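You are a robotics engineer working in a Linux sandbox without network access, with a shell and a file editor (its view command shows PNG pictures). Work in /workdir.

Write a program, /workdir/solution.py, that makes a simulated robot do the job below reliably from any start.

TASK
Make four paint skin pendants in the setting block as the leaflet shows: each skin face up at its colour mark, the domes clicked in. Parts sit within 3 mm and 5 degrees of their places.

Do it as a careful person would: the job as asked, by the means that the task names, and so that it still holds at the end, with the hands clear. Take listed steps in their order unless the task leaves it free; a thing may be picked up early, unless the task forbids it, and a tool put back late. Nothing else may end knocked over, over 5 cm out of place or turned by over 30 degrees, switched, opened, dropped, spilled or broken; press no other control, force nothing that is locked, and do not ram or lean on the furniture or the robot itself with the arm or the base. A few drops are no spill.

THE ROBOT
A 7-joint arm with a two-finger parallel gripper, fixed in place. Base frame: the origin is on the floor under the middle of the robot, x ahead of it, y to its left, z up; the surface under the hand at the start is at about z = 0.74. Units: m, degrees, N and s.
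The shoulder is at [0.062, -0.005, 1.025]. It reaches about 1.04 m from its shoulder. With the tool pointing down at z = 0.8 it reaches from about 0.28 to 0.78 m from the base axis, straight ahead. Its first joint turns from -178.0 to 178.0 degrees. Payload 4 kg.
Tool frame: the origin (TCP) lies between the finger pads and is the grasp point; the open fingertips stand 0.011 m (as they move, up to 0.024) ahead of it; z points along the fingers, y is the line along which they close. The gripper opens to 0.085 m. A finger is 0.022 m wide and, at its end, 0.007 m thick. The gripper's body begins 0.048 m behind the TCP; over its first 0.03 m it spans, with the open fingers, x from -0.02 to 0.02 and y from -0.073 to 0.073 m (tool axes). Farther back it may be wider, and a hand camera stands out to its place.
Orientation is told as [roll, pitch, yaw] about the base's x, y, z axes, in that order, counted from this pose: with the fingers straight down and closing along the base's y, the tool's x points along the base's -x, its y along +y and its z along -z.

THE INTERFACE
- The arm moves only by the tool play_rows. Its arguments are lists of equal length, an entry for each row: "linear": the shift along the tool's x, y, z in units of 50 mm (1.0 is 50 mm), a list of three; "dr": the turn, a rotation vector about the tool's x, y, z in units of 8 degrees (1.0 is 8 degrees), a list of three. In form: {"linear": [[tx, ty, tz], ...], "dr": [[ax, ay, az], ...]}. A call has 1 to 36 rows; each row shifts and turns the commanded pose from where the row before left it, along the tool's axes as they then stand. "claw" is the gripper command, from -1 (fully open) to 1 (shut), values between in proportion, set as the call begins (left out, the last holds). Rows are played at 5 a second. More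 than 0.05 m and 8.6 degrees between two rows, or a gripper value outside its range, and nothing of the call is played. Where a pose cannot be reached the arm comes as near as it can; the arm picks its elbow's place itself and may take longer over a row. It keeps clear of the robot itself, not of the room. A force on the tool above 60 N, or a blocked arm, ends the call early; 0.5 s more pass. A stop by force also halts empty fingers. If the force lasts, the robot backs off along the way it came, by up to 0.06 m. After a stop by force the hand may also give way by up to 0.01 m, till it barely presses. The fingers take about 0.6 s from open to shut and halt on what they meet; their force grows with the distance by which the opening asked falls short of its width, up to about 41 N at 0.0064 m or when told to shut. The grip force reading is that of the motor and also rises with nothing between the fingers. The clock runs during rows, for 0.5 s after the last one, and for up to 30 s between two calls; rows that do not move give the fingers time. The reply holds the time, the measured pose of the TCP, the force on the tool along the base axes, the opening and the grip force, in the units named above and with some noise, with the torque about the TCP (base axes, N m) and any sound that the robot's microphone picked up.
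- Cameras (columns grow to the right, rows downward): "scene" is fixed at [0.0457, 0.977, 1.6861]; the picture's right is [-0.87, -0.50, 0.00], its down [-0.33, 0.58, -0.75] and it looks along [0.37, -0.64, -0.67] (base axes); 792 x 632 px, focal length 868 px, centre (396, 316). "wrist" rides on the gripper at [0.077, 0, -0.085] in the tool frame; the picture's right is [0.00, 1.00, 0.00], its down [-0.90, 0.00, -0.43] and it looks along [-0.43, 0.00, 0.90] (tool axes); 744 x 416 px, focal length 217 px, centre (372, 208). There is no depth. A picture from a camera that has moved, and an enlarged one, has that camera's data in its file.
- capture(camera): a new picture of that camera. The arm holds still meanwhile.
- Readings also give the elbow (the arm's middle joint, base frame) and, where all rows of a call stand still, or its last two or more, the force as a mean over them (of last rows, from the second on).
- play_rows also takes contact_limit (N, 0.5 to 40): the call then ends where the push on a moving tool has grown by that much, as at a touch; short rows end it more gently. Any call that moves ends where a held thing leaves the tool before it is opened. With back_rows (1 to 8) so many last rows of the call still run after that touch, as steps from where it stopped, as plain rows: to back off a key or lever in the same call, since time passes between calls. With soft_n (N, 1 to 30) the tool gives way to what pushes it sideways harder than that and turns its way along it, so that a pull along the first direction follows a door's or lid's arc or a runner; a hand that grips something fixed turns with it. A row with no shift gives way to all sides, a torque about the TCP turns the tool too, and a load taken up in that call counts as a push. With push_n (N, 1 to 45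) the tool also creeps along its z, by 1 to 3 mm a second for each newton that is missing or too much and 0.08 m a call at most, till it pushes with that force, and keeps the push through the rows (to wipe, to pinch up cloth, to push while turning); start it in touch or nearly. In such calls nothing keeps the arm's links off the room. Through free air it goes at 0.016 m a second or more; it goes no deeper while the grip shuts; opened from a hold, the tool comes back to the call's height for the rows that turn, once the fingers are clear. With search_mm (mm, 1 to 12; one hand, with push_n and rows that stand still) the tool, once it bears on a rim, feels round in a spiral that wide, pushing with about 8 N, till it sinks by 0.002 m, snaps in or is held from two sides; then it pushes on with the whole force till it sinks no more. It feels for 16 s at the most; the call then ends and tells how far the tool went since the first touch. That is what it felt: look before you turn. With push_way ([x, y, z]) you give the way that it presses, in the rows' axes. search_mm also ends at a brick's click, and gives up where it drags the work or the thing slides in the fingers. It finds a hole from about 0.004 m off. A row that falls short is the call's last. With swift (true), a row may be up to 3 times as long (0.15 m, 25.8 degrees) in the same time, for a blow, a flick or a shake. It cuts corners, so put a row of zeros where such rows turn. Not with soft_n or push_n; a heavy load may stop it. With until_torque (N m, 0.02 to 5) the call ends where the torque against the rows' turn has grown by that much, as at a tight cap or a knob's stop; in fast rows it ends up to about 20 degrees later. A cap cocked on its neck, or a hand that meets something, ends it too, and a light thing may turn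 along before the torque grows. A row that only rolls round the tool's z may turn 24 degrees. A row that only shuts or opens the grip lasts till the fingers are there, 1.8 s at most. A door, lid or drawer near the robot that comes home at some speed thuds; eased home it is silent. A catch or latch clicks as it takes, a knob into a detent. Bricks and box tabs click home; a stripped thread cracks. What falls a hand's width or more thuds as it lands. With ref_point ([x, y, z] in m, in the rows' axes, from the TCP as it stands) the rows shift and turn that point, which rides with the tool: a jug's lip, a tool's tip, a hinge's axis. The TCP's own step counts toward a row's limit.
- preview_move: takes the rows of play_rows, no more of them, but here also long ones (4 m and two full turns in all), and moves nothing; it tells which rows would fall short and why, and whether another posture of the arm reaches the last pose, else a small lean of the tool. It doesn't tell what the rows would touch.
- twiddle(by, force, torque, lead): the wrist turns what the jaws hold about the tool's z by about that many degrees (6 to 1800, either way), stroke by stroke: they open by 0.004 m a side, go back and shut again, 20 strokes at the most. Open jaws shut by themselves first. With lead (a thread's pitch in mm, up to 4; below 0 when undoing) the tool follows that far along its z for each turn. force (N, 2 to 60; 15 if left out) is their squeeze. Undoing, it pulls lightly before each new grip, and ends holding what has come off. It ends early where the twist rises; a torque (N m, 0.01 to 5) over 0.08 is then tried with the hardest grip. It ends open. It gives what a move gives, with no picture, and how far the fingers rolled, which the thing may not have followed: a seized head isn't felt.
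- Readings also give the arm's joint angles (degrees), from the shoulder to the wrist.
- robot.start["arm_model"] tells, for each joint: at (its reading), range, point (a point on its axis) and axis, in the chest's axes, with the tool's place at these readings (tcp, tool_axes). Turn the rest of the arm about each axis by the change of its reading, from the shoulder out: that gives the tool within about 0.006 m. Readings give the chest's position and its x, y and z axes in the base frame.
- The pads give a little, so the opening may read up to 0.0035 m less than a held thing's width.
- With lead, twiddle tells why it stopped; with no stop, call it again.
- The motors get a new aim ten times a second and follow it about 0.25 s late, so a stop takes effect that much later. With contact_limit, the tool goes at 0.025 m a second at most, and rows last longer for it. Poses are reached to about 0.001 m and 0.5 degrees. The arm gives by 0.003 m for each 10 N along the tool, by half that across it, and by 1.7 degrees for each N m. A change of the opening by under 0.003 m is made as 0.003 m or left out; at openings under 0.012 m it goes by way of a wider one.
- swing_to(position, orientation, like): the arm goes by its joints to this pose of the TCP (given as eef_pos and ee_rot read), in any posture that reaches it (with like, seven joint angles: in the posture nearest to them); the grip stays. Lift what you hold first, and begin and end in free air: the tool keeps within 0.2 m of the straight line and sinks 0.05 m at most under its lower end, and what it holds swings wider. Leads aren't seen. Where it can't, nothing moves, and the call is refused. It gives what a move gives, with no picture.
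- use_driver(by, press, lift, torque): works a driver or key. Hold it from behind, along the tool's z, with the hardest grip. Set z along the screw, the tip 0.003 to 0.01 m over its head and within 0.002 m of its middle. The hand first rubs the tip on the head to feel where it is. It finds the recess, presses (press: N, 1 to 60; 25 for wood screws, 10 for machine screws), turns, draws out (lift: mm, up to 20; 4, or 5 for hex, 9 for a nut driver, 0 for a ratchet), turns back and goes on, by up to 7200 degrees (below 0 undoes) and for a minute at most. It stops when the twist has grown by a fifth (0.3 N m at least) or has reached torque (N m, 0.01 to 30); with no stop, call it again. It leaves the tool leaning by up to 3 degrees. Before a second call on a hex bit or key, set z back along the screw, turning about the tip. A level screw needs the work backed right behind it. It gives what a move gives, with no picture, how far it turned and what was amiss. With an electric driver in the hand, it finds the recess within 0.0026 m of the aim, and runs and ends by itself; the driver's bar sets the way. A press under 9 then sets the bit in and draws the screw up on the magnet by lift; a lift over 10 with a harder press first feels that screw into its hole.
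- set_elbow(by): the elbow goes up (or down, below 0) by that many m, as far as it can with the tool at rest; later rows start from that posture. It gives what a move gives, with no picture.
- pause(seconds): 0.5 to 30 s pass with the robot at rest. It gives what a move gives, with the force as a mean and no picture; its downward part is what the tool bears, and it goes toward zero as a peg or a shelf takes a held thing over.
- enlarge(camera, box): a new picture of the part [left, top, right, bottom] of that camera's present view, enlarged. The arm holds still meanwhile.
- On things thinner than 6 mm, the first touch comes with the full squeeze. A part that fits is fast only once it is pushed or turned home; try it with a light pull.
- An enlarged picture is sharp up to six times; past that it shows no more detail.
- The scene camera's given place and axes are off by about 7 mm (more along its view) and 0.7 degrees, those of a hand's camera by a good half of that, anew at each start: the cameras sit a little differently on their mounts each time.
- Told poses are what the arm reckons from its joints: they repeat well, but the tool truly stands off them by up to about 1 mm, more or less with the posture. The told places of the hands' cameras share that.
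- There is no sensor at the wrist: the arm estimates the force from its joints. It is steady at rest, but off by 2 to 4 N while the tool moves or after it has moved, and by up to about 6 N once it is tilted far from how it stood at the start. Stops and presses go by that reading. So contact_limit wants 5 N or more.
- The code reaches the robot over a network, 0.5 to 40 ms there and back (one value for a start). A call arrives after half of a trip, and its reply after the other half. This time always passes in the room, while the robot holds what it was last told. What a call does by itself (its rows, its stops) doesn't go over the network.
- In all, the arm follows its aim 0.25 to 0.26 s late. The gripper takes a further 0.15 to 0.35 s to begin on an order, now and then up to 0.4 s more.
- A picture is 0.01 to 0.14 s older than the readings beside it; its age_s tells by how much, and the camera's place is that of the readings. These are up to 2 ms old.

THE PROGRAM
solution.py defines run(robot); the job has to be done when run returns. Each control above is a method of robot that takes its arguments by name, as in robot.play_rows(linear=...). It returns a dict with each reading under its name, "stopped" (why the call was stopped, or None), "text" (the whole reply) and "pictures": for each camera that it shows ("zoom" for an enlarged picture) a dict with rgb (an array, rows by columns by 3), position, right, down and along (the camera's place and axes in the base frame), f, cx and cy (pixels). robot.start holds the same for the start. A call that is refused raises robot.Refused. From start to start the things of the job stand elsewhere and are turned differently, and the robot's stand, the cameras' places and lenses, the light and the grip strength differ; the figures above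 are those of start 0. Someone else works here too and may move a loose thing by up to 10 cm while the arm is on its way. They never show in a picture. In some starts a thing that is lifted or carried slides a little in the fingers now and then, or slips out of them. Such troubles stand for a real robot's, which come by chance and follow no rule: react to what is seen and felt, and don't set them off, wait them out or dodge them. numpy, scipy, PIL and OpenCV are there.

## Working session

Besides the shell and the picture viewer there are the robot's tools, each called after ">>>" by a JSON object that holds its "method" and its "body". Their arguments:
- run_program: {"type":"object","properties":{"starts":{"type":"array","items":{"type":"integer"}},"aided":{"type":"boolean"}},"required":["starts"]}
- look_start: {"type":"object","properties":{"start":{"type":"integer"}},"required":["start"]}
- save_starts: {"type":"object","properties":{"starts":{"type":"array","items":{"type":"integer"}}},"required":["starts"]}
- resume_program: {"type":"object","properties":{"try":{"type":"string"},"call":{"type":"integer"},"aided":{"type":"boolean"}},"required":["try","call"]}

Start 0 reads:
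clock: 0.0
eef_pos: [0.4901, -0.087, 1.0354]
ee_rot: [0.0, 0.1, 0.0]
contact_force: [0.0, 0.0, 0.0]
ft_torque: [0.0, 0.0, 0.0]
finger_gap: 0.0853
grasp_force: 0.1
joint angles: [16.5, 21.1, 40.6, 86.8, -13.9, 77.4, -154.7]
elbow: [0.2111, 0.038, 1.416]
chest position: [0.0, 0.0001, 1.0247]
chest axes: [[1.0, 0.0004, 0.0], [-0.0004, 1.0, 0.0], [0.0, 0.0, 1.0]]
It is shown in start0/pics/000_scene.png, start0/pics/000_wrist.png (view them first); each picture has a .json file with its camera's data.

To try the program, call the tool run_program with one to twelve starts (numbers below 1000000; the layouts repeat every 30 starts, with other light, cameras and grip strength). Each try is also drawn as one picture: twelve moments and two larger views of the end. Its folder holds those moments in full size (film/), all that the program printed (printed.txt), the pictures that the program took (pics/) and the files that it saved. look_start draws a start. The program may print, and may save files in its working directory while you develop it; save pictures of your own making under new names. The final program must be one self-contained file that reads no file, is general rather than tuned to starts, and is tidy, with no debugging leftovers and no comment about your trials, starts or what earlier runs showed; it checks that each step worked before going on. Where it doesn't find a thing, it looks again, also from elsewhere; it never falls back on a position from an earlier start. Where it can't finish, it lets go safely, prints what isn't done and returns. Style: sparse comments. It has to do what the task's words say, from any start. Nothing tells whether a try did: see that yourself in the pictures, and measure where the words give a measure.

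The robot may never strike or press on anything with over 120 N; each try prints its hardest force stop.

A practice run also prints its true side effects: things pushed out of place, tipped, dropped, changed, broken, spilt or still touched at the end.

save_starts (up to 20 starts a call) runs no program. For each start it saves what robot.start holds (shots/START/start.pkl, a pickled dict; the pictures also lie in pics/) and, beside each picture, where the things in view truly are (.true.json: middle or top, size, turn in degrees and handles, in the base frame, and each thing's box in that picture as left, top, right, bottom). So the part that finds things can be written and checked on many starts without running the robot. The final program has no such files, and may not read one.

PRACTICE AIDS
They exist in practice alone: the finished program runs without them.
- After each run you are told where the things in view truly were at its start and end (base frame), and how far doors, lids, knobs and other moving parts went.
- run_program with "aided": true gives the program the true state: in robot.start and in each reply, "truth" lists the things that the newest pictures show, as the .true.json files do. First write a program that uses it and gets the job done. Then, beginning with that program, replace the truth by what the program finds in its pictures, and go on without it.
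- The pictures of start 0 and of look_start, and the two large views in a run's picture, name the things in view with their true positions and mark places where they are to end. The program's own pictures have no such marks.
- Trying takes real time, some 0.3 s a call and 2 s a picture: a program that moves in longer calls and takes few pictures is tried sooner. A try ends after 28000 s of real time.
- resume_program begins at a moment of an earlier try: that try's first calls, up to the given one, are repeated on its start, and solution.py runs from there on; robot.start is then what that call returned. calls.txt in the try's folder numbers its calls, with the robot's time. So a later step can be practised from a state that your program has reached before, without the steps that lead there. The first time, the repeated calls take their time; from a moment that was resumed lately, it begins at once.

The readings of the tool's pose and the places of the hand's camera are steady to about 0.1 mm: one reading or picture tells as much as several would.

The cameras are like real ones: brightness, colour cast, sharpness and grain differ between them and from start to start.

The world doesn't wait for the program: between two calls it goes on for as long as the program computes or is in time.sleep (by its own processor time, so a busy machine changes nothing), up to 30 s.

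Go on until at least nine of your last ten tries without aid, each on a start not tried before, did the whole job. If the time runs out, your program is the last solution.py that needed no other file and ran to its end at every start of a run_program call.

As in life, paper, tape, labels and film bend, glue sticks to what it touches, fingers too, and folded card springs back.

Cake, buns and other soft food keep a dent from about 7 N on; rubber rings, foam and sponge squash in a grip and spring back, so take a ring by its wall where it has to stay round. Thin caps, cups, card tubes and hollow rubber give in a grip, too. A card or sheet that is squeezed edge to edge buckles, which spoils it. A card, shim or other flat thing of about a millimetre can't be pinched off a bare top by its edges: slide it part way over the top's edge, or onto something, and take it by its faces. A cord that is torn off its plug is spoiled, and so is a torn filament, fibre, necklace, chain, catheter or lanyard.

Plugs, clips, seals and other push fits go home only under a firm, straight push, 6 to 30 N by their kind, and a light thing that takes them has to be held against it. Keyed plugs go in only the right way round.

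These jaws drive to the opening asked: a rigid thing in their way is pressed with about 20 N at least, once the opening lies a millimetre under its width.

```bash
cd /workdir; ls -laR . | head -50; cat start0/pics/*.json; nproc; free -g; python3 -c "import cv2, scipy, numpy; print(cv2.__version__, scipy.__version__, numpy.__version__)"
```

```text
.:
total 16
drwxr-xr-x  4 agent agent 4096 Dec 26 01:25 .
drwxr-xr-x 22 root  root  4096 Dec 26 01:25 ..
drwxr-xr-x  2 agent agent 4096 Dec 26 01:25 pics
drwxr-xr-x  3 agent agent 4096 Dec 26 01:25 start0

./pics:
total 8
drwxr-xr-x 2 agent agent 4096 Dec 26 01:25 .
drwxr-xr-x 4 agent agent 4096 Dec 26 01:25 ..

./start0:
total 12
drwxr-xr-x 3 agent agent 4096 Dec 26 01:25 .
drwxr-xr-x 4 agent agent 4096 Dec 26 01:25 ..
drwxr-xr-x 2 agent agent 4096 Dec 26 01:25 pics

./start0/pics:
total 1096
drwxr-xr-x 2 agent agent   4096 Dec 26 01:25 .
drwxr-xr-x 3 agent agent   4096 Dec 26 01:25 ..
-rw-r--r-- 1 agent agent    198 Jan  1  1970 000_scene.json
-rw-r--r-- 1 agent agent 662331 Jan  1  1970 000_scene.png
-rw-r--r-- 1 agent agent    196 Jan  1  1970 000_wrist.json
-rw-r--r-- 1 agent agent 439776 Jan  1  1970 000_wrist.png
{"position": [0.0457, 0.977, 1.6861], "right": [-0.8651, -0.5017, 0.0], "down": [-0.3344, 0.5767, -0.7454], "along": [0.3739, -0.6448, -0.6667], "f": 868.2, "cx": 396.0, "cy": 316.0, "age_s": 0.083}{"position": [0.4124, -0.0863, 1.1197], "right": [0.0008, 1.0, 0.0016], "down": [0.9038, -0.0014, 0.4281], "along": [0.4281, 0.0011, -0.9038], "f": 216.9, "cx": 372.0, "cy": 208.0, "age_s": 0.022}2
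               total        used        free      shared  buff/cache   available
Mem:               3           0           3           0           0           3
Swap:              0           0           0
4.12.0 1.16.1 2.3.5
```

View /workdir/start0/pics/000_scene.png

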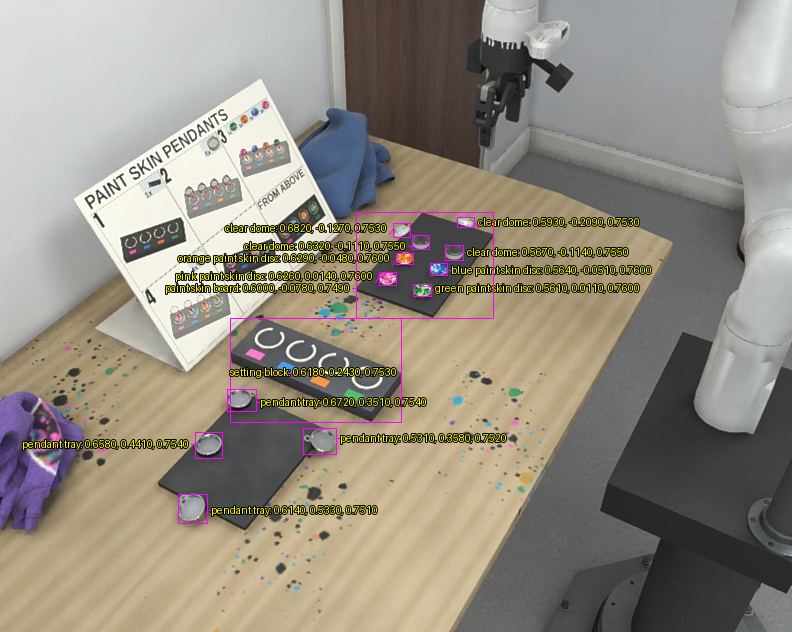

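View /workdir/start0/pics/000_wrist.png

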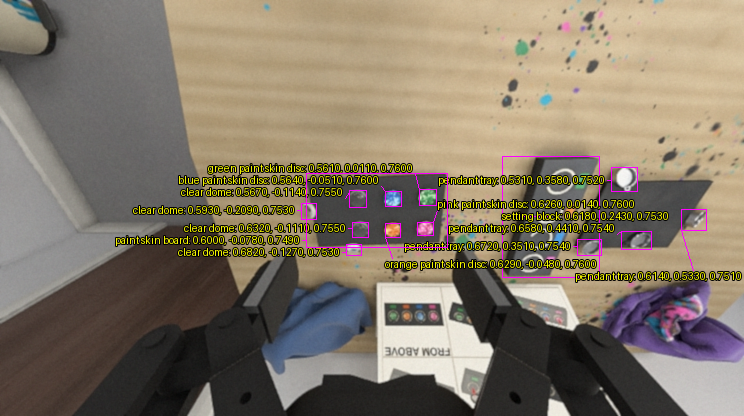

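>>> {"method": "save_starts", "body": {"starts": [0,1,2,3,4,5,6,7,8,9,10,11,12,13,14,15,16,17,18,19]}}

```text
shots/0: start.pkl, pics/000_scene.true.json, pics/000_wrist.true.json
shots/1: start.pkl, pics/000_scene.true.json, pics/000_wrist.true.json
shots/2: start.pkl, pics/000_scene.true.json, pics/000_wrist.true.json
shots/3: start.pkl, pics/000_scene.true.json, pics/000_wrist.true.json
shots/4: start.pkl, pics/000_scene.true.json, pics/000_wrist.true.json
shots/5: start.pkl, pics/000_scene.true.json, pics/000_wrist.true.json
shots/6: start.pkl, pics/000_scene.true.json, pics/000_wrist.true.json
shots/7: start.pkl, pics/000_scene.true.json, pics/000_wrist.true.json
shots/8: start.pkl, pics/000_scene.true.json, pics/000_wrist.true.json
shots/9: start.pkl, pics/000_scene.true.json, pics/000_wrist.true.json
shots/10: start.pkl, pics/000_scene.true.json, pics/000_wrist.true.json
shots/11: start.pkl, pics/000_scene.true.json, pics/000_wrist.true.json
shots/12: start.pkl, pics/000_scene.true.json, pics/000_wrist.true.json
shots/13: start.pkl, pics/000_scene.true.json, pics/000_wrist.true.json
shots/14: start.pkl, pics/000_scene.true.json, pics/000_wrist.true.json
shots/15: start.pkl, pics/000_scene.true.json, pics/000_wrist.true.json
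shots/16: start.pkl, pics/000_scene.true.json, pics/000_wrist.true.json
shots/17: start.pkl, pics/000_scene.true.json, pics/000_wrist.true.json
shots/18: start.pkl, pics/000_scene.true.json, pics/000_wrist.true.json
shots/19: start.pkl, pics/000_scene.true.json, pics/000_wrist.true.json
```

```bash
cd /workdir; ls -R shots/0; cat shots/0/pics/*.true.json
```

```text
shots/0:
pics
start.pkl

shots/0/pics:
000_scene.json
000_scene.png
000_scene.true.json
000_wrist.json
000_wrist.png
000_wrist.true.json
{"time_s": 0.0, "things": [{"name": "setting block", "centre": [0.618, 0.243, 0.753], "size": [0.25, 0.09, 0.027], "yaw": -179.0, "tilt": 0, "foot_top_z": [0.74, 0.767], "box": [230, 318, 401, 422]}, {"name": "pendant tray", "centre": [0.531, 0.358, 0.752], "size": [0.036, 0.044, 0.01], "yaw": -64.0, "tilt": 21, "foot_top_z": [0.738, 0.766], "box": [303, 428, 336, 454]}, {"name": "pink paint skin disc", "centre": [0.626, 0.014, 0.76], "size": [0.029, 0.029, 0.002], "yaw": -87.0, "tilt": 0, "foot_top_z": [0.759, 0.761], "box": [379, 272, 396, 285]}, {"name": "pendant tray", "centre": [0.672, 0.351, 0.754], "size": [0.036, 0.044, 0.01], "yaw": 156.0, "tilt": 0, "foot_top_z": [0.749, 0.758], "box": [227, 389, 256, 411]}, {"name": "blue paint skin disc", "centre": [0.564, -0.051, 0.76], "size": [0.029, 0.029, 0.002], "yaw": -87.0, "tilt": 0, "foot_top_z": [0.759, 0.761], "box": [430, 263, 447, 275]}, {"name": "pendant tray", "centre": [0.658, 0.441, 0.754], "size": [0.036, 0.044, 0.01], "yaw": -149.0, "tilt": 0, "foot_top_z": [0.749, 0.758], "box": [195, 432, 222, 458]}, {"name": "orange paint skin disc", "centre": [0.629, -0.048, 0.76], "size": [0.029, 0.029, 0.002], "yaw": -87.0, "tilt": 0, "foot_top_z": [0.759, 0.761], "box": [396, 253, 413, 264]}, {"name": "pendant tray",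 "centre": [0.614, 0.533, 0.751], "size": [0.036, 0.044, 0.01], "yaw": -108.0, "tilt": 20, "foot_top_z": [0.738, 0.763], "box": [178, 494, 207, 523]}, {"name": "green paint skin disc", "centre": [0.561, 0.011, 0.76], "size": [0.029, 0.029, 0.002], "yaw": -87.0, "tilt": 0, "foot_top_z": [0.759, 0.761], "box": [413, 284, 431, 296]}, {"name": "clear dome", "centre": [0.567, -0.114, 0.755], "size": [0.03, 0.03, 0.013], "yaw": -87.0, "tilt": 0, "foot_top_z": [0.749, 0.762], "box": [445, 245, 463, 260]}, {"name": "clear dome", "centre": [0.593, -0.209, 0.753], "size": [0.03, 0.03, 0.013], "yaw": 169.0, "tilt": 31, "foot_top_z": [0.738, 0.768], "box": [457, 217, 474, 227]}, {"name": "clear dome", "centre": [0.632, -0.111, 0.755], "size": [0.03, 0.03, 0.013], "yaw": -87.0, "tilt": 0, "foot_top_z": [0.749, 0.762], "box": [412, 235, 429, 249]}, {"name": "clear dome", "centre": [0.682, -0.127, 0.753], "size": [0.03, 0.03, 0.013], "yaw": 104.0, "tilt": 30, "foot_top_z": [0.738, 0.767], "box": [393, 223, 410, 237]}, {"name": "paint skin board", "centre": [0.6, -0.078, 0.749], "size": [0.25, 0.145, 0.019], "yaw": -87.0, "tilt": 0, "foot_top_z": [0.74, 0.759], "box": [356, 212, 493, 318]}]}{"time_s": 0.0, "things": [{"name": "setting block", "centre": [0.618, 0.243, 0.753], "size": [0.25, 0.09, 0.027], "yaw": -179.0, "tilt": 0, "foot_top_z": [0.74, 0.767], "box": [502, 156, 599, 277]}, {"name": "pendant tray", "centre": [0.531, 0.358, 0.752], "size": [0.036, 0.044, 0.01], "yaw": -64.0, "tilt": 21, "foot_top_z": [0.738, 0.766], "box": [611, 167, 637, 191]}, {"name": "pink paint skin disc", "centre": [0.626, 0.014, 0.76], "size": [0.029, 0.029, 0.002], "yaw": -87.0, "tilt": 0, "foot_top_z": [0.759, 0.761], "box": [417, 222, 433, 235]}, {"name": "pendant tray", "centre": [0.672, 0.351, 0.754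], "size": [0.036, 0.044, 0.01], "yaw": 156.0, "tilt": 0, "foot_top_z": [0.749, 0.758], "box": [577, 239, 601, 255]}, {"name": "blue paint skin disc", "centre": [0.564, -0.051, 0.76], "size": [0.029, 0.029, 0.002], "yaw": -87.0, "tilt": 0, "foot_top_z": [0.759, 0.761], "box": [385, 191, 401, 206]}, {"name": "pendant tray", "centre": [0.658, 0.441, 0.754], "size": [0.036, 0.044, 0.01], "yaw": -149.0, "tilt": 0, "foot_top_z": [0.749, 0.758], "box": [621, 231, 651, 249]}, {"name": "orange paint skin disc", "centre": [0.629, -0.048, 0.76], "size": [0.029, 0.029, 0.002], "yaw": -87.0, "tilt": 0, "foot_top_z": [0.759, 0.761], "box": [385, 223, 400, 237]}, {"name": "pendant tray", "centre": [0.614, 0.533, 0.751], "size": [0.036, 0.044, 0.01], "yaw": -108.0, "tilt": 20, "foot_top_z": [0.738, 0.763], "box": [681, 209, 706, 230]}, {"name": "green paint skin disc", "centre": [0.561, 0.011, 0.76], "size": [0.029, 0.029, 0.002], "yaw": -87.0, "tilt": 0, "foot_top_z": [0.759, 0.761], "box": [419, 189, 436, 205]}, {"name": "clear dome", "centre": [0.567, -0.114, 0.755], "size": [0.03, 0.03, 0.013], "yaw": -87.0, "tilt": 0, "foot_top_z": [0.749, 0.762], "box": [349, 190, 366, 207]}, {"name": "clear dome", "centre": [0.593, -0.209, 0.753], "size": [0.03, 0.03, 0.013], "yaw": 169.0, "tilt": 31, "foot_top_z": [0.738, 0.768], "box": [301, 203, 316, 219]}, {"name": "clear dome", "centre": [0.632, -0.111, 0.755], "size": [0.03, 0.03, 0.013], "yaw": -87.0, "tilt": 0, "foot_top_z": [0.749, 0.762], "box": [352, 222, 368, 237]}, {"name": "clear dome", "centre": [0.682, -0.127, 0.753], "size": [0.03, 0.03, 0.013], "yaw": 104.0, "tilt": 30, "foot_top_z": [0.738, 0.767], "box": [346, 244, 361, 255]}, {"name": "paint skin board", "centre": [0.6, -0.078, 0.749], "size": [0.25, 0.145, 0.019], "yaw": -87.0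, "tilt": 0, "foot_top_z": [0.74, 0.759], "box": [306, 173, 447, 247]}]}
```

>>> {"method": "save_starts", "body": {"starts": [20,21,22,23,24,25,26,27,28,29,30,31,32,33,34,35,36,37,38,39]}}

```text
shots/20: start.pkl, pics/000_scene.true.json, pics/000_wrist.true.json
shots/21: start.pkl, pics/000_scene.true.json, pics/000_wrist.true.json
shots/22: start.pkl, pics/000_scene.true.json, pics/000_wrist.true.json
shots/23: start.pkl, pics/000_scene.true.json, pics/000_wrist.true.json
shots/24: start.pkl, pics/000_scene.true.json, pics/000_wrist.true.json
shots/25: start.pkl, pics/000_scene.true.json, pics/000_wrist.true.json
shots/26: start.pkl, pics/000_scene.true.json, pics/000_wrist.true.json
shots/27: start.pkl, pics/000_scene.true.json, pics/000_wrist.true.json
shots/28: start.pkl, pics/000_scene.true.json, pics/000_wrist.true.json
shots/29: start.pkl, pics/000_scene.true.json, pics/000_wrist.true.json
shots/30: start.pkl, pics/000_scene.true.json, pics/000_wrist.true.json
shots/31: start.pkl, pics/000_scene.true.json, pics/000_wrist.true.json
shots/32: start.pkl, pics/000_scene.true.json, pics/000_wrist.true.json
shots/33: start.pkl, pics/000_scene.true.json, pics/000_wrist.true.json
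shots/34: start.pkl, pics/000_scene.true.json, pics/000_wrist.true.json
shots/35: start.pkl, pics/000_scene.true.json, pics/000_wrist.true.json
shots/36: start.pkl, pics/000_scene.true.json, pics/000_wrist.true.json
shots/37: start.pkl, pics/000_scene.true.json, pics/000_wrist.true.json
shots/38: start.pkl, pics/000_scene.true.json, pics/000_wrist.true.json
shots/39: start.pkl, pics/000_scene.true.json, pics/000_wrist.true.json
```

```bash
cd /workdir; mkdir -p dev; cat > dev/mont.py <<'E'
import sys, pickle, numpy as np
from PIL import Image
def mont(ims, cols, out):
    w=max(i.width for i in ims); h=max(i.height for i in ims)
    rows=(len(ims)+cols-1)//cols
    M=Image.new('RGB',(w*cols,h*rows))
    for k,i in enumerate(ims): M.paste(i,((k%cols)*w,(k//cols)*h))
    M.save(out)
if __name__=='__main__':
    mont([Image.open(p).convert('RGB') for p in sys.argv[3:]], int(sys.argv[2]), sys.argv[1])
E
python3 dev/mont.py dev/m1.png 2 shots/{0,1,2,3}/pics/000_scene.png
python3 - <<'E'
import pickle
d=pickle.load(open('shots/0/start.pkl','rb'))
for k,v in d.items():
    if k!='pictures': print(k,v)
print({k:list(v) for k,v in d['pictures'].items()})
E
```

```text
stopped None
text clock: 0.0
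eef_pos: [0.4901, -0.087, 1.0354]
ee_rot: [0.0, 0.1, 0.0]
contact_force: [0.0, 0.0, 0.0]
ft_torque: [0.0, 0.0, 0.0]
finger_gap: 0.0853
grasp_force: 0.1
joint angles: [16.5, 21.1, 40.6, 86.8, -13.9, 77.4, -154.7]
elbow: [0.2111, 0.038, 1.416]
chest position: [0.0, 0.0001, 1.0247]
chest axes: [[1.0, 0.0004, 0.0], [-0.0004, 1.0, 0.0], [0.0, 0.0, 1.0]]
clock 0.0
eef_pos [0.4901, -0.087, 1.0354]
ee_rot [0.0, 0.1, 0.0]
contact_force [0.0, 0.0, 0.0]
ft_torque [0.0, 0.0, 0.0]
finger_gap 0.0853
grasp_force 0.1
joint angles [16.5, 21.1, 40.6, 86.8, -13.9, 77.4, -154.7]
elbow [0.2111, 0.038, 1.416]
chest position [0.0, 0.0001, 1.0247]
chest axes [[1.0, 0.0004, 0.0], [-0.0004, 1.0, 0.0], [0.0, 0.0, 1.0]]
arm_model {'at': [16.48, 21.11, 40.6, 86.79, -13.9, 77.35, -154.74], 'range': [[-175.0, 175.0], [-126.0, 126.0], [-175.0, 175.0], [2.0, 145.0], [-175.0, 175.0], [-117.0, 117.0], [-175.0, 175.0]], 'point': [[0.06, 0.0, -0.1284], [0.0615, -0.0052, 0.0], [0.136, 0.0102, 0.1963], [0.211, 0.0375, 0.391], [0.3971, -0.0437, 0.3435], [0.4906, -0.0877, 0.3201], [0.4904, -0.0874, 0.1527]], 'axis': [[0.0, 0.0, 1.0], [-0.2836, 0.9589, 0.0], [-0.3454, -0.1022, -0.9329], [0.3668, 0.9003, -0.2344], [-0.8818, 0.4168, 0.2208], [0.4273, 0.9041, -0.0002], [0.0018, -0.0006, 1.0]], 'slides': [False, False, False, False, False, False, False], 'tcp': [0.4901, -0.0873, 0.0106], 'tool_axes': [[-1.0, 0.0006, 0.0018], [0.0006, 1.0, 0.0006], [-0.0018, 0.0006, -1.0]]}
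{'scene': ['position', 'right', 'down', 'along', 'f', 'cx', 'cy', 'age_s', 'rgb'], 'wrist': ['position', 'right', 'down', 'along', 'f', 'cx', 'cy', 'age_s', 'rgb']}
```

View /workdir/dev/m1.png

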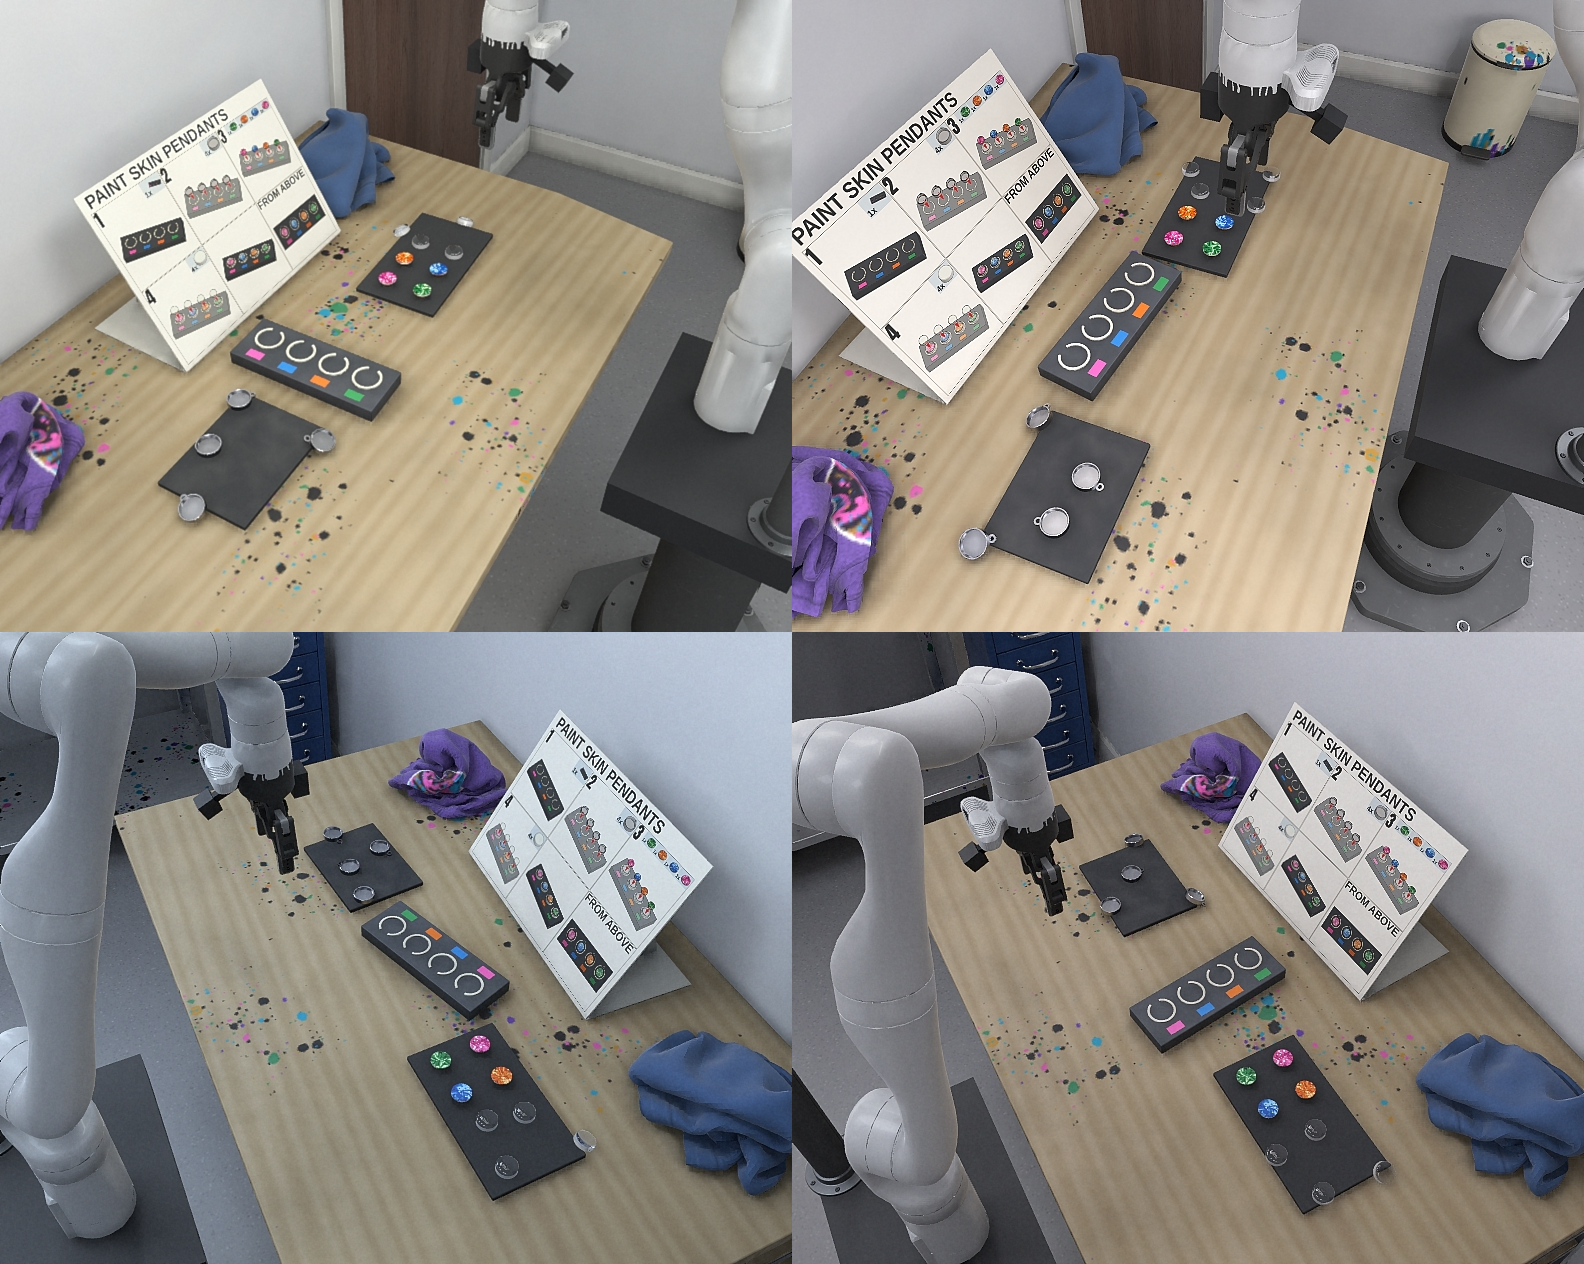

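```bash
cd /workdir; python3 - <<'E'
import json,pickle
for s in range(0,32):
    t=json.load(open(f'shots/{s}/pics/000_scene.true.json'))['things']
    t2=json.load(open(f'shots/{s}/pics/000_wrist.true.json'))['things']
    seen={(x['name'],tuple(x['centre'])) for x in t}
    t+= [x for x in t2 if (x['name'],tuple(x['centre'])) not in seen]
    d=pickle.load(open(f'shots/{s}/start.pkl','rb'))
    f=lambda x:'(%.3f %.3f %.3f y%d t%d)'%(*x['centre'],x['yaw'],x['tilt'])
    g=lambda n:' '.join(f(x) for x in t if n in x['name'])
    print(s,'eef',d['eef_pos'],d['ee_rot'],'cam',[round(float(v),2) for v in d['pictures']['scene']['position']],round(d['pictures']['scene']['f']),round(d['pictures']['wrist']['f']),'sh',d['arm_model']['point'][1],d['chest position'])
    print('   blk',g('block'),'board',g('board'), 'pink',g('pink'))
    print('   tray',g('tray'))
    print('   dome',g('dome'))
E
```

```text
0 eef [0.4901, -0.087, 1.0354] [0.0, 0.1, 0.0] cam [0.05, 0.98, 1.69] 868 217 sh [0.0615, -0.0052, 0.0] [0.0, 0.0001, 1.0247]
   blk (0.618 0.243 0.753 y-179 t0) board (0.600 -0.078 0.749 y-87 t0) pink (0.626 0.014 0.760 y-87 t0)
   tray (0.531 0.358 0.752 y-64 t21) (0.672 0.351 0.754 y156 t0) (0.658 0.441 0.754 y-149 t0) (0.614 0.533 0.751 y-108 t20)
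   dome (0.567 -0.114 0.755 y-87 t0) (0.593 -0.209 0.753 y169 t31) (0.632 -0.111 0.755 y-87 t0) (0.682 -0.127 0.753 y104 t30)
1 eef [0.4403, 0.1319, 1.0309] [0.0, 0.0, 0.1] cam [0.29, 0.73, 1.57] 704 217 sh [0.0579, -0.0049, 0.0] [-0.0001, 0.0002, 1.0248]
   blk (0.611 0.188 0.753 y-98 t0) board (0.557 -0.083 0.749 y-90 t0) (0.557 0.447 0.744 y-90 t0) pink (0.587 0.007 0.760 y-90 t0)
   tray (0.638 0.367 0.751 y-174 t22) (0.555 0.494 0.754 y-78 t0) (0.626 0.546 0.752 y126 t25) (0.537 0.427 0.754 y76 t0) (0.557 0.447 0.744 y-90 t0)
   dome (0.487 -0.118 0.755 y18 t0) (0.485 -0.202 0.755 y102 t0) (0.587 -0.118 0.755 y-90 t0) (0.622 -0.165 0.755 y-179 t0)
2 eef [0.4256, 0.2876, 0.9928] [0.0, 0.1, -0.1] cam [0.2, -0.63, 1.78] 868 217 sh [0.0627, -0.0047, 0.0] [0.0001, 0.0, 1.0249]
   blk (0.637 0.199 0.753 y109 t0) board (0.623 0.459 0.744 y-85 t0) pink (0.620 0.010 0.760 y-89 t0)
   tray (0.605 0.549 0.754 y-167 t0) (0.595 0.459 0.754 y30 t0) (0.670 0.477 0.754 y-149 t0) (0.596 0.380 0.754 y-63 t0) (0.623 0.459 0.744 y-85 t0)
   dome (0.570 -0.104 0.755 y-177 t0) (0.559 -0.178 0.755 y-89 t0) (0.623 -0.115 0.755 y-89 t0) (0.677 -0.186 0.752 y133 t24)
3 eef [0.3491, 0.2996, 0.9922] [0.0, 0.0, 0.0] cam [0.14, -0.53, 1.89] 868 217 sh [0.0638, -0.0038, 0.0] [-0.0, -0.0001, 1.0249]
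   blk (0.552 0.174 0.753 y7 t0) board (0.557 0.447 0.744 y-90 t0) pink (0.587 0.007 0.760 y-90 t0)
   tray (0.494 0.422 0.754 y-28 t0) (0.602 0.551 0.751 y-16 t18) (0.634 0.364 0.752 y-144 t31) (0.562 0.471 0.754 y-82 t0) (0.557 0.447 0.744 y-90 t0)
   dome (0.496 -0.120 0.755 y23 t0) (0.522 -0.199 0.755 y119 t0) (0.566 -0.114 0.755 y-177 t0) (0.615 -0.215 0.753 y-177 t29)
4 eef [0.4888, -0.2381, 1.0073] [0.0, 0.0, 0.1] cam [-0.17, -0.67, 1.59] 868 217 sh [0.0593, -0.0053, 0.0] [-0.0002, -0.0001, 1.0247]
   blk (0.571 0.148 0.753 y-38 t0) board (0.544 -0.131 0.749 y-88 t0) pink (0.571 -0.040 0.760 y-88 t0)
   tray (0.513 0.374 0.754 y-176 t0) (0.556 0.477 0.754 y89 t0) (0.595 0.336 0.754 y-94 t0) (0.621 0.481 0.752 y13 t20)
   dome (0.544 -0.177 0.755 y68 t0) (0.486 -0.265 0.753 y179 t31) (0.603 -0.182 0.755 y-7 t0) (0.600 -0.234 0.755 y-37 t0)
5 eef [0.5351, 0.0153, 1.0371] [0.0, 0.0, 0.1] cam [0.23, 0.88, 1.43] 694 217 sh [0.057, -0.0045, 0.0] [0.0, 0.0003, 1.0248]
   blk (0.508 0.217 0.753 y14 t0) board (0.558 -0.069 0.749 y-84 t0) pink (0.579 0.023 0.760 y-84 t0)
   tray (0.504 0.348 0.752 y-18 t22) (0.592 0.465 0.754 y45 t0) (0.500 0.543 0.754 y-56 t0) (0.609 0.378 0.754 y-123 t0)
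   dome (0.545 -0.121 0.755 y92 t0) (0.499 -0.181 0.755 y-88 t0) (0.632 -0.028 0.753 y8 t33) (0.613 -0.173 0.755 y-149 t0)
6 eef [0.3978, 0.2309, 1.0944] [0.1, 0.0, -0.2] cam [-0.15, -0.72, 1.51] 868 217 sh [0.0625, -0.0048, 0.0] [0.0001, 0.0001, 1.0247]
   blk (0.563 0.216 0.753 y-36 t0) board (0.557 0.447 0.744 y-90 t0) pink (0.587 0.007 0.760 y-90 t0)
   tray (0.472 0.538 0.750 y134 t21) (0.487 0.471 0.754 y85 t0) (0.620 0.397 0.754 y-38 t0) (0.557 0.503 0.754 y-67 t0) (0.557 0.447 0.744 y-90 t0)
   dome (0.478 -0.115 0.753 y-170 t30) (0.501 -0.197 0.755 y148 t0) (0.637 -0.063 0.752 y35 t29) (0.570 -0.207 0.755 y-27 t0)
7 eef [0.4996, -0.2136, 1.0271] [0.0, 0.0, 0.0] cam [0.02, 0.66, 1.35] 772 217 sh [0.0597, -0.0054, 0.0] [-0.0, 0.0, 1.0246]
   blk (0.578 0.090 0.753 y-104 t0) board (0.557 -0.183 0.749 y-90 t0) pink (0.587 -0.093 0.760 y-90 t0)
   tray (0.482 0.275 0.753 y-64 t25) (0.620 0.263 0.754 y76 t0) (0.598 0.359 0.754 y-111 t0) (0.634 0.425 0.752 y-138 t29)
   dome (0.540 -0.245 0.755 y-169 t0) (0.478 -0.278 0.753 y-84 t30) (0.587 -0.218 0.755 y-90 t0) (0.587 -0.279 0.755 y-90 t0)
8 eef [0.355, -0.2386, 1.0656] [0.0, 0.0, 0.0] cam [0.49, 0.94, 1.4] 740 217 sh [0.0576, -0.0048, 0.0] [0.0, -0.0002, 1.0247]
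   blk (0.593 0.198 0.753 y-64 t0) board (0.594 -0.088 0.749 y-84 t0) pink (0.614 0.005 0.760 y-84 t0)
   tray (0.529 0.372 0.752 y-111 t21) (0.564 0.499 0.754 y77 t0) (0.608 0.387 0.754 y-43 t0) (0.692 0.489 0.750 y-69 t16)
   dome (0.563 -0.126 0.755 y-84 t0) (0.629 -0.216 0.753 y-170 t31) (0.665 -0.126 0.755 y-149 t0) (0.682 -0.178 0.753 y86 t35)
9 eef [0.4972, -0.0413, 1.07] [0.0, -0.1, 0.0] cam [0.09, 0.92, 1.35] 719 217 sh [0.0616, -0.0051, 0.0] [-0.0001, 0.0001, 1.0249]
   blk (0.511 0.219 0.753 y25 t0) board (0.567 -0.028 0.749 y-89 t0) pink (0.595 0.063 0.760 y-89 t0)
   tray (0.528 0.431 0.754 y-90 t0) (0.478 0.604 0.750 y45 t21) (0.586 0.510 0.754 y108 t0) (0.572 0.601 0.753 y132 t25)
   dome (0.507 -0.073 0.755 y65 t0) (0.515 -0.137 0.755 y22 t0) (0.581 -0.064 0.755 y120 t0) (0.616 -0.126 0.755 y-108 t0)
10 eef [0.4409, 0.1289, 1.0116] [0.0, 0.0, 0.0] cam [0.36, 0.76, 1.53] 702 217 sh [0.0588, -0.0052, 0.0] [0.0, -0.0, 1.0247]
   blk (0.608 0.147 0.753 y173 t0) board (0.608 -0.126 0.749 y-87 t0) (0.625 0.403 0.744 y-94 t0) pink (0.633 -0.035 0.760 y-87 t0)
   tray (0.560 0.322 0.754 y-62 t0) (0.606 0.477 0.754 y167 t0) (0.674 0.494 0.754 y39 t0) (0.566 0.380 0.754 y89 t0) (0.625 0.403 0.744 y-94 t0)
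   dome (0.532 -0.180 0.753 y177 t31) (0.536 -0.249 0.753 y-80 t32) (0.661 -0.156 0.755 y30 t0) (0.656 -0.224 0.755 y-71 t0)
11 eef [0.1229, -0.4427, 1.0042] [0.0, 0.0, 0.0] cam [0.4, 0.46, 1.78] 868 217 sh [0.0547, -0.0008, 0.0] [-0.0002, 0.0, 1.0247]
   blk (0.414 -0.428 0.753 y-39 t0) board (0.229 -0.629 0.749 y-135 t0) pink (0.314 -0.587 0.760 y-135 t0)
   tray (0.505 -0.246 0.753 y173 t25) (0.695 -0.222 0.754 y-176 t0) (0.583 -0.380 0.751 y38 t20) (0.642 -0.164 0.754 y1 t0)
   dome (0.180 -0.629 0.755 y-135 t0) (0.148 -0.665 0.755 y26 t0) (0.226 -0.675 0.755 y-135 t0) (0.160 -0.728 0.755 y155 t0)
12 eef [0.4663, 0.2795, 1.0537] [0.1, -0.1, 0.2] cam [0.14, -0.43, 1.47] 868 217 sh [0.0623, -0.0049, 0.0] [0.0, -0.0001, 1.0247]
   blk (0.618 0.153 0.753 y-128 t0) board (0.659 0.398 0.744 y-89 t0) pink (0.688 -0.039 0.760 y-93 t0)
   tray (0.604 0.396 0.754 y30 t0) (0.586 0.470 0.754 y91 t0) (0.720 0.333 0.754 y150 t0) (0.707 0.470 0.754 y179 t0) (0.659 0.398 0.744 y-89 t0)
   dome (0.575 -0.127 0.753 y167 t31) (0.614 -0.221 0.755 y-93 t0) (0.733 -0.113 0.753 y-84 t33) (0.721 -0.234 0.755 y57 t0)
13 eef [0.4791, -0.2561, 1.0367] [0.0, 0.0, 0.1] cam [-0.1, 0.96, 1.68] 868 217 sh [0.059, -0.0053, 0.0] [-0.0002, 0.0001, 1.0248]
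   blk (0.514 0.227 0.753 y-176 t0) board (0.557 -0.083 0.749 y-90 t0) pink (0.587 0.007 0.760 y-90 t0)
   tray (0.482 0.411 0.751 y55 t19) (0.597 0.532 0.754 y-172 t1) (0.622 0.455 0.754 y-151 t0) (0.501 0.489 0.754 y-162 t0)
   dome (0.515 -0.134 0.755 y43 t0) (0.508 -0.200 0.755 y-64 t0) (0.587 -0.118 0.755 y-90 t0) (0.591 -0.212 0.754 y68 t39)
14 eef [0.354, 0.2934, 1.0169] [0.0, 0.0, 0.1] cam [0.36, -0.5, 1.41] 663 217 sh [0.0636, -0.004, 0.0] [0.0001, -0.0, 1.0246]
   blk (0.657 0.194 0.753 y66 t0) board (0.603 0.453 0.744 y-94 t0) pink (0.637 0.007 0.760 y-90 t0)
   tray (0.535 0.397 0.754 y154 t0) (0.631 0.550 0.753 y163 t23) (0.656 0.414 0.754 y-174 t0) (0.682 0.476 0.752 y177 t28) (0.603 0.453 0.744 y-94 t0)
   dome (0.572 -0.118 0.755 y-90 t0) (0.558 -0.176 0.755 y180 t0) (0.686 -0.154 0.753 y-11 t30) (0.637 -0.179 0.755 y-90 t0)
15 eef [0.4433, 0.1213, 1.0176] [0.0, 0.0, 0.0] cam [-0.01, 0.61, 1.45] 704 217 sh [0.0587, -0.0052, 0.0] [0.0, -0.0002, 1.0249]
   blk (0.510 0.200 0.753 y-80 t0) board (0.554 -0.072 0.749 y-91 t0) (0.552 0.461 0.744 y-86 t0) pink (0.585 0.017 0.760 y-91 t0)
   tray (0.551 0.412 0.754 y-124 t0) (0.535 0.492 0.754 y-173 t0) (0.638 0.411 0.750 y-164 t22) (0.610 0.508 0.754 y-115 t0) (0.552 0.461 0.744 y-86 t0)
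   dome (0.498 -0.114 0.755 y-84 t0) (0.485 -0.167 0.755 y-15 t0) (0.609 -0.107 0.755 y72 t0) (0.608 -0.204 0.753 y-116 t31)
16 eef [0.4592, -0.0296, 1.0656] [0.1, -0.1, -0.1] cam [-0.03, 1.03, 1.68] 868 217 sh [0.0645, 0.0029, 0.0] [-0.0001, 0.0001, 1.0247]
   blk (0.562 0.254 0.753 y-44 t0) board (0.597 -0.041 0.749 y-86 t0) pink (0.621 0.051 0.760 y-86 t0)
   tray (0.688 0.506 0.751 y50 t19) (0.583 0.428 0.754 y133 t0) (0.658 0.431 0.754 y-87 t0) (0.656 0.580 0.754 y-62 t0)
   dome (0.533 -0.090 0.755 y62 t0) (0.569 -0.139 0.755 y-86 t0) (0.579 -0.057 0.755 y-177 t0) (0.671 -0.166 0.753 y152 t35)
17 eef [0.2894, 0.3578, 1.0462] [0.0, 0.0, 0.0] cam [0.29, 0.73, 1.59] 672 217 sh [0.0645, -0.003, 0.0] [-0.0001, -0.0, 1.0249]
   blk (0.580 0.167 0.753 y147 t0) board (0.606 0.457 0.744 y-95 t0) pink (0.637 0.007 0.760 y-90 t0)
   tray (0.595 0.374 0.754 y-14 t0) (0.584 0.537 0.754 y122 t0) (0.626 0.433 0.754 y93 t0) (0.654 0.497 0.754 y116 t0) (0.606 0.457 0.744 y-95 t0)
   dome (0.617 -0.146 0.755 y-2 t0) (0.544 -0.171 0.755 y44 t0) (0.673 -0.105 0.755 y121 t0) (0.672 -0.213 0.753 y22 t32)
18 eef [0.3814, -0.2434, 1.0106] [0.0, -0.1, 0.0] cam [0.19, 0.51, 1.62] 740 217 sh [0.0579, -0.0049, 0.0] [0.0, 0.0001, 1.0247]
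   blk (0.644 0.104 0.753 y-21 t0) board (0.652 -0.134 0.749 y-89 t0) pink (0.680 -0.043 0.760 y-89 t0)
   tray (0.582 0.324 0.750 y-149 t24) (0.615 0.449 0.754 y-51 t0) (0.700 0.388 0.754 y117 t0) (0.728 0.489 0.754 y170 t0)
   dome (0.588 -0.171 0.755 y-64 t0) (0.620 -0.231 0.755 y-89 t0) (0.654 -0.162 0.755 y-140 t0) (0.698 -0.220 0.755 y165 t0)
19 eef [0.4393, 0.1363, 1.0608] [0.0, 0.0, 0.1] cam [0.16, -0.5, 1.35] 734 217 sh [0.0579, -0.0049, 0.0] [-0.0001, 0.0002, 1.0248]
   blk (0.604 0.120 0.753 y-176 t0) board  pink (0.687 -0.043 0.760 y-90 t0)
   tray (0.621 0.439 0.754 y-90 t0) (0.709 0.503 0.751 y55 t26) (0.728 0.364 0.754 y3 t0) (0.587 0.310 0.753 y-49 t26)
   dome (0.632 -0.162 0.755 y-36 t0) (0.579 -0.251 0.753 y-92 t32) (0.738 -0.190 0.752 y-49 t26) (0.687 -0.229 0.755 y-90 t0)
20 eef [0.4462, 0.1098, 1.034] [0.0, 0.1, 0.1] cam [-0.01, 0.68, 1.39] 803 217 sh [0.0575, -0.0048, 0.0] [0.0, -0.0001, 1.0249]
   blk (0.553 0.189 0.753 y172 t0) board (0.553 -0.132 0.749 y-82 t0) (0.558 0.386 0.744 y-104 t0) pink (0.571 -0.038 0.760 y-82 t0)
   tray (0.528 0.337 0.754 y-121 t0) (0.620 0.308 0.752 y-107 t20) (0.508 0.495 0.753 y-138 t27) (0.529 0.402 0.754 y76 t0) (0.558 0.386 0.744 y-104 t0)
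   dome (0.489 -0.165 0.755 y97 t0) (0.491 -0.242 0.754 y-90 t38) (0.629 -0.100 0.752 y-74 t29) (0.640 -0.190 0.753 y-163 t32)
21 eef [0.4691, -0.2742, 1.0644] [0.0, 0.0, 0.0] cam [-0.0, 0.51, 1.4] 706 217 sh [0.0585, -0.0052, 0.0] [0.0001, -0.0001, 1.0247]
   blk (0.632 0.154 0.753 y-169 t0) board (0.657 -0.133 0.749 y-90 t0) pink (0.687 -0.043 0.760 y-90 t0)
   tray (0.637 0.316 0.754 y167 t0) (0.601 0.396 0.754 y-92 t0) (0.638 0.460 0.752 y-154 t23) (0.698 0.294 0.754 y146 t0)
   dome (0.591 -0.170 0.755 y-163 t0) (0.578 -0.248 0.753 y-19 t32) (0.674 -0.155 0.755 y-68 t0) (0.680 -0.253 0.755 y53 t0)
22 eef [0.4775, -0.2592, 1.0003] [0.0, 0.0, 0.0] cam [0.05, 0.89, 1.72] 868 217 sh [0.0586, -0.0052, 0.0] [-0.0001, -0.0001, 1.0248]
   blk (0.649 0.144 0.753 y-173 t0) board (0.654 -0.135 0.749 y-92 t0) pink (0.686 -0.046 0.760 y-92 t0)
   tray (0.590 0.477 0.754 y-61 t0) (0.667 0.426 0.754 y-3 t0) (0.690 0.352 0.754 y-90 t0) (0.708 0.496 0.752 y-112 t25)
   dome (0.614 -0.157 0.755 y-4 t0) (0.574 -0.253 0.754 y-78 t37) (0.722 -0.161 0.755 y-26 t0) (0.681 -0.232 0.755 y-92 t0)
23 eef [0.4685, 0.2753, 1.0711] [0.1, 0.0, 0.2] cam [0.41, -0.36, 1.61] 619 217 sh [0.0624, -0.0048, 0.0] [0.0, 0.0002, 1.0248]
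   blk (0.610 0.233 0.753 y-167 t0) board (0.655 0.447 0.744 y-78 t0) pink (0.680 0.010 0.760 y-88 t0)
   tray (0.628 0.395 0.754 y-78 t0) (0.651 0.540 0.754 y-65 t0) (0.719 0.426 0.754 y-110 t0) (0.608 0.451 0.754 y21 t0) (0.655 0.447 0.744 y-78 t0)
   dome (0.578 -0.119 0.753 y-78 t36) (0.577 -0.189 0.752 y170 t27) (0.685 -0.115 0.755 y-88 t0) (0.661 -0.210 0.754 y115 t39)
24 eef [0.4816, 0.2524, 0.9987] [0.1, 0.0, 0.0] cam [0.37, -0.45, 1.5] 722 217 sh [0.0616, -0.0051, 0.0] [0.0, -0.0, 1.0248]
   blk (0.546 0.307 0.753 y164 t0) board (0.557 0.497 0.744 y-90 t0) (0.557 -0.031 0.749 y-93 t0) pink (0.592 0.057 0.760 y-93 t0)
   tray (0.536 0.445 0.754 y-70 t0) (0.519 0.530 0.754 y-90 t0) (0.496 0.594 0.753 y115 t30) (0.599 0.553 0.754 y156 t0) (0.557 0.497 0.744 y-90 t0)
   dome (0.479 -0.047 0.753 y156 t35) (0.475 -0.120 0.754 y100 t40) (0.617 -0.064 0.755 y-61 t0) (0.628 -0.162 0.753 y16 t31)
25 eef [0.4019, 0.1375, 1.0105] [0.1, 0.0, 0.1] cam [0.03, 0.94, 1.84] 868 217 sh [0.0585, -0.0051, 0.0] [-0.0001, -0.0001, 1.0249]
   blk (0.540 0.250 0.753 y-66 t0) board (0.542 -0.040 0.749 y-86 t0) pink (0.565 0.052 0.760 y-86 t0)
   tray (0.534 0.426 0.754 y-173 t0) (0.623 0.603 0.754 y-31 t0) (0.625 0.453 0.754 y70 t0) (0.546 0.527 0.754 y4 t0)
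   dome (0.509 -0.077 0.755 y-86 t0) (0.514 -0.138 0.755 y-86 t0) (0.622 -0.069 0.753 y-177 t32) (0.574 -0.158 0.755 y-169 t0)
26 eef [0.3524, -0.2796, 1.0724] [0.0, 0.0, 0.0] cam [-0.61, -0.64, 1.66] 868 217 sh [0.0566, -0.0041, 0.0] [0.0, -0.0, 1.0248]
   blk (0.408 -0.461 0.753 y140 t0) board (0.594 -0.268 0.744 y-124 t0) pink (0.311 -0.581 0.760 y-130 t0)
   tray (0.557 -0.206 0.754 y34 t0) (0.701 -0.247 0.752 y-75 t31) (0.624 -0.290 0.754 y-94 t0) (0.596 -0.149 0.752 y18 t32) (0.594 -0.268 0.744 y-124 t0)
   dome (0.134 -0.625 0.754 y-77 t38) (0.118 -0.705 0.754 y-6 t37) (0.195 -0.663 0.755 y-62 t0) (0.167 -0.748 0.753 y143 t34)
27 eef [0.4467, 0.2389, 1.0326] [0.0, 0.0, 0.0] cam [0.15, -0.55, 1.48] 796 217 sh [0.0612, -0.0052, 0.0] [0.0002, 0.0001, 1.0249]
   blk (0.518 0.142 0.753 y20 t0) board (0.543 0.359 0.744 y-77 t0) pink (0.587 -0.093 0.760 y-90 t0)
   tray (0.563 0.323 0.754 y-145 t0) (0.472 0.382 0.754 y81 t0) (0.636 0.423 0.745 y-91 t0) (0.511 0.292 0.754 y19 t0) (0.543 0.359 0.744 y-77 t0)
   dome (0.478 -0.223 0.752 y34 t28) (0.522 -0.279 0.755 y-90 t0) (0.634 -0.200 0.754 y82 t38) (0.581 -0.314 0.753 y18 t29)
28 eef [0.4923, -0.2304, 1.0105] [0.0, -0.2, -0.3] cam [0.16, 0.56, 1.57] 770 217 sh [0.0594, -0.0053, 0.0] [-0.0, 0.0001, 1.0248]
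   blk (0.614 0.092 0.753 y9 t0) board (0.607 -0.133 0.749 y-90 t0) pink (0.637 -0.043 0.760 y-90 t0)
   tray (0.548 0.333 0.754 y7 t0) (0.585 0.412 0.754 y-6 t0) (0.641 0.382 0.754 y-120 t0) (0.685 0.470 0.754 y5 t0)
   dome (0.572 -0.168 0.755 y-90 t0) (0.591 -0.223 0.755 y20 t0) (0.620 -0.150 0.755 y14 t0) (0.684 -0.243 0.753 y-101 t35)
29 eef [0.3761, -0.2642, 1.0876] [0.0, 0.0, 0.0] cam [0.26, 0.57, 1.67] 728 217 sh [0.0573, -0.0046, 0.0] [0.0, -0.0001, 1.0249]
   blk (0.620 0.146 0.753 y82 t0) board  pink (0.687 -0.043 0.760 y-90 t0)
   tray (0.617 0.348 0.754 y-78 t0) (0.601 0.424 0.754 y-78 t0) (0.641 0.504 0.751 y46 t21) (0.714 0.397 0.754 y-169 t0)
   dome (0.622 -0.168 0.755 y-90 t0) (0.651 -0.219 0.755 y-117 t0) (0.687 -0.168 0.755 y-90 t0) (0.728 -0.225 0.755 y-130 t0)
30 eef [0.435, 0.1494, 1.0714] [0.0, 0.0, 0.0] cam [0.08, -0.36, 1.45] 864 217 sh [0.0581, -0.005, 0.0] [-0.0001, -0.0001, 1.0249]
   blk (0.618 0.243 0.753 y-179 t0) board (0.600 -0.078 0.749 y-87 t0) pink (0.626 0.014 0.760 y-87 t0)
   tray (0.531 0.358 0.752 y-64 t21) (0.672 0.351 0.754 y156 t0) (0.658 0.441 0.754 y-149 t0) (0.614 0.533 0.751 y-108 t20)
   dome (0.567 -0.114 0.755 y-87 t0) (0.593 -0.209 0.753 y169 t31) (0.632 -0.111 0.755 y-87 t0) (0.682 -0.127 0.753 y104 t30)
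31 eef [0.4739, -0.2359, 1.0143] [0.0, 0.0, 0.1] cam [0.36, 0.79, 1.54] 666 217 sh [0.0591, -0.0053, 0.0] [0.0001, 0.0002, 1.0248]
   blk (0.611 0.188 0.753 y-98 t0) board (0.557 -0.083 0.749 y-90 t0) pink (0.587 0.007 0.760 y-90 t0)
   tray (0.638 0.367 0.751 y-174 t22) (0.555 0.494 0.754 y-78 t0) (0.626 0.546 0.752 y126 t25) (0.537 0.427 0.754 y76 t0)
   dome (0.487 -0.118 0.755 y18 t0) (0.485 -0.202 0.755 y102 t0) (0.587 -0.118 0.755 y-90 t0) (0.622 -0.165 0.755 y-179 t0)
```

>>> {"method": "look_start", "body": {"start": 1}}

```text
clock: 0.0
eef_pos: [0.4403, 0.1319, 1.0309]
ee_rot: [0.0, 0.0, 0.1]
contact_force: [0.0, 0.0, 0.0]
ft_torque: [0.0, 0.0, 0.0]
finger_gap: 0.0851
grasp_force: 0.0
joint angles: [-23.1, 24.8, -61.4, 91.6, 22.2, 76.9, 138.8]
elbow: [0.2139, -0.075, 1.4091]
chest position: [-0.0001, 0.0002, 1.0248]
chest axes: [[1.0, 0.0004, 0.0], [-0.0004, 1.0, 0.0], [0.0, 0.0, 1.0]]
pictures: runs/003_start1/pics/000_scene.png, runs/003_start1/pics/000_wrist.png
```

View /workdir/runs/003_start1/pics/000_scene.png

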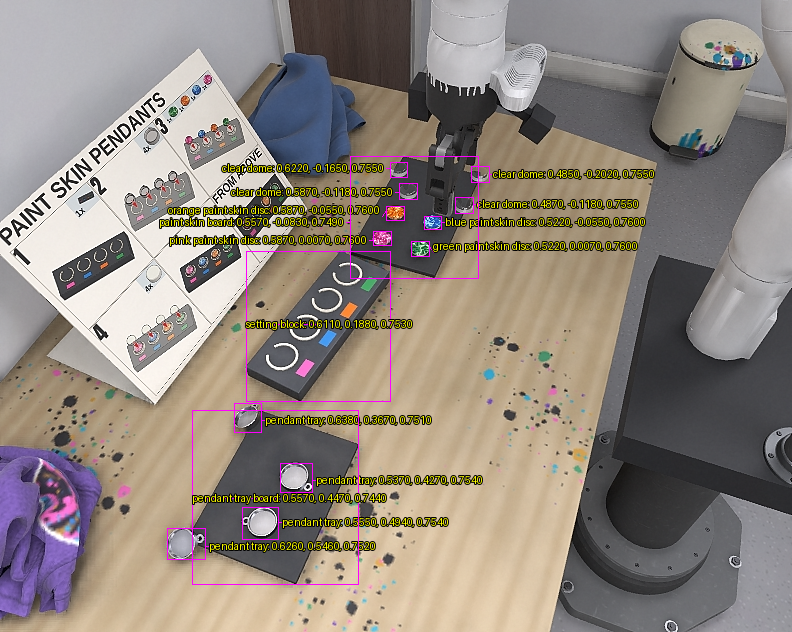

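```bash
cd /workdir; python3 dev/mont.py dev/m1.png 2 shots/{11,26,27,19}/pics/000_scene.png
```

```text
(no output)
```

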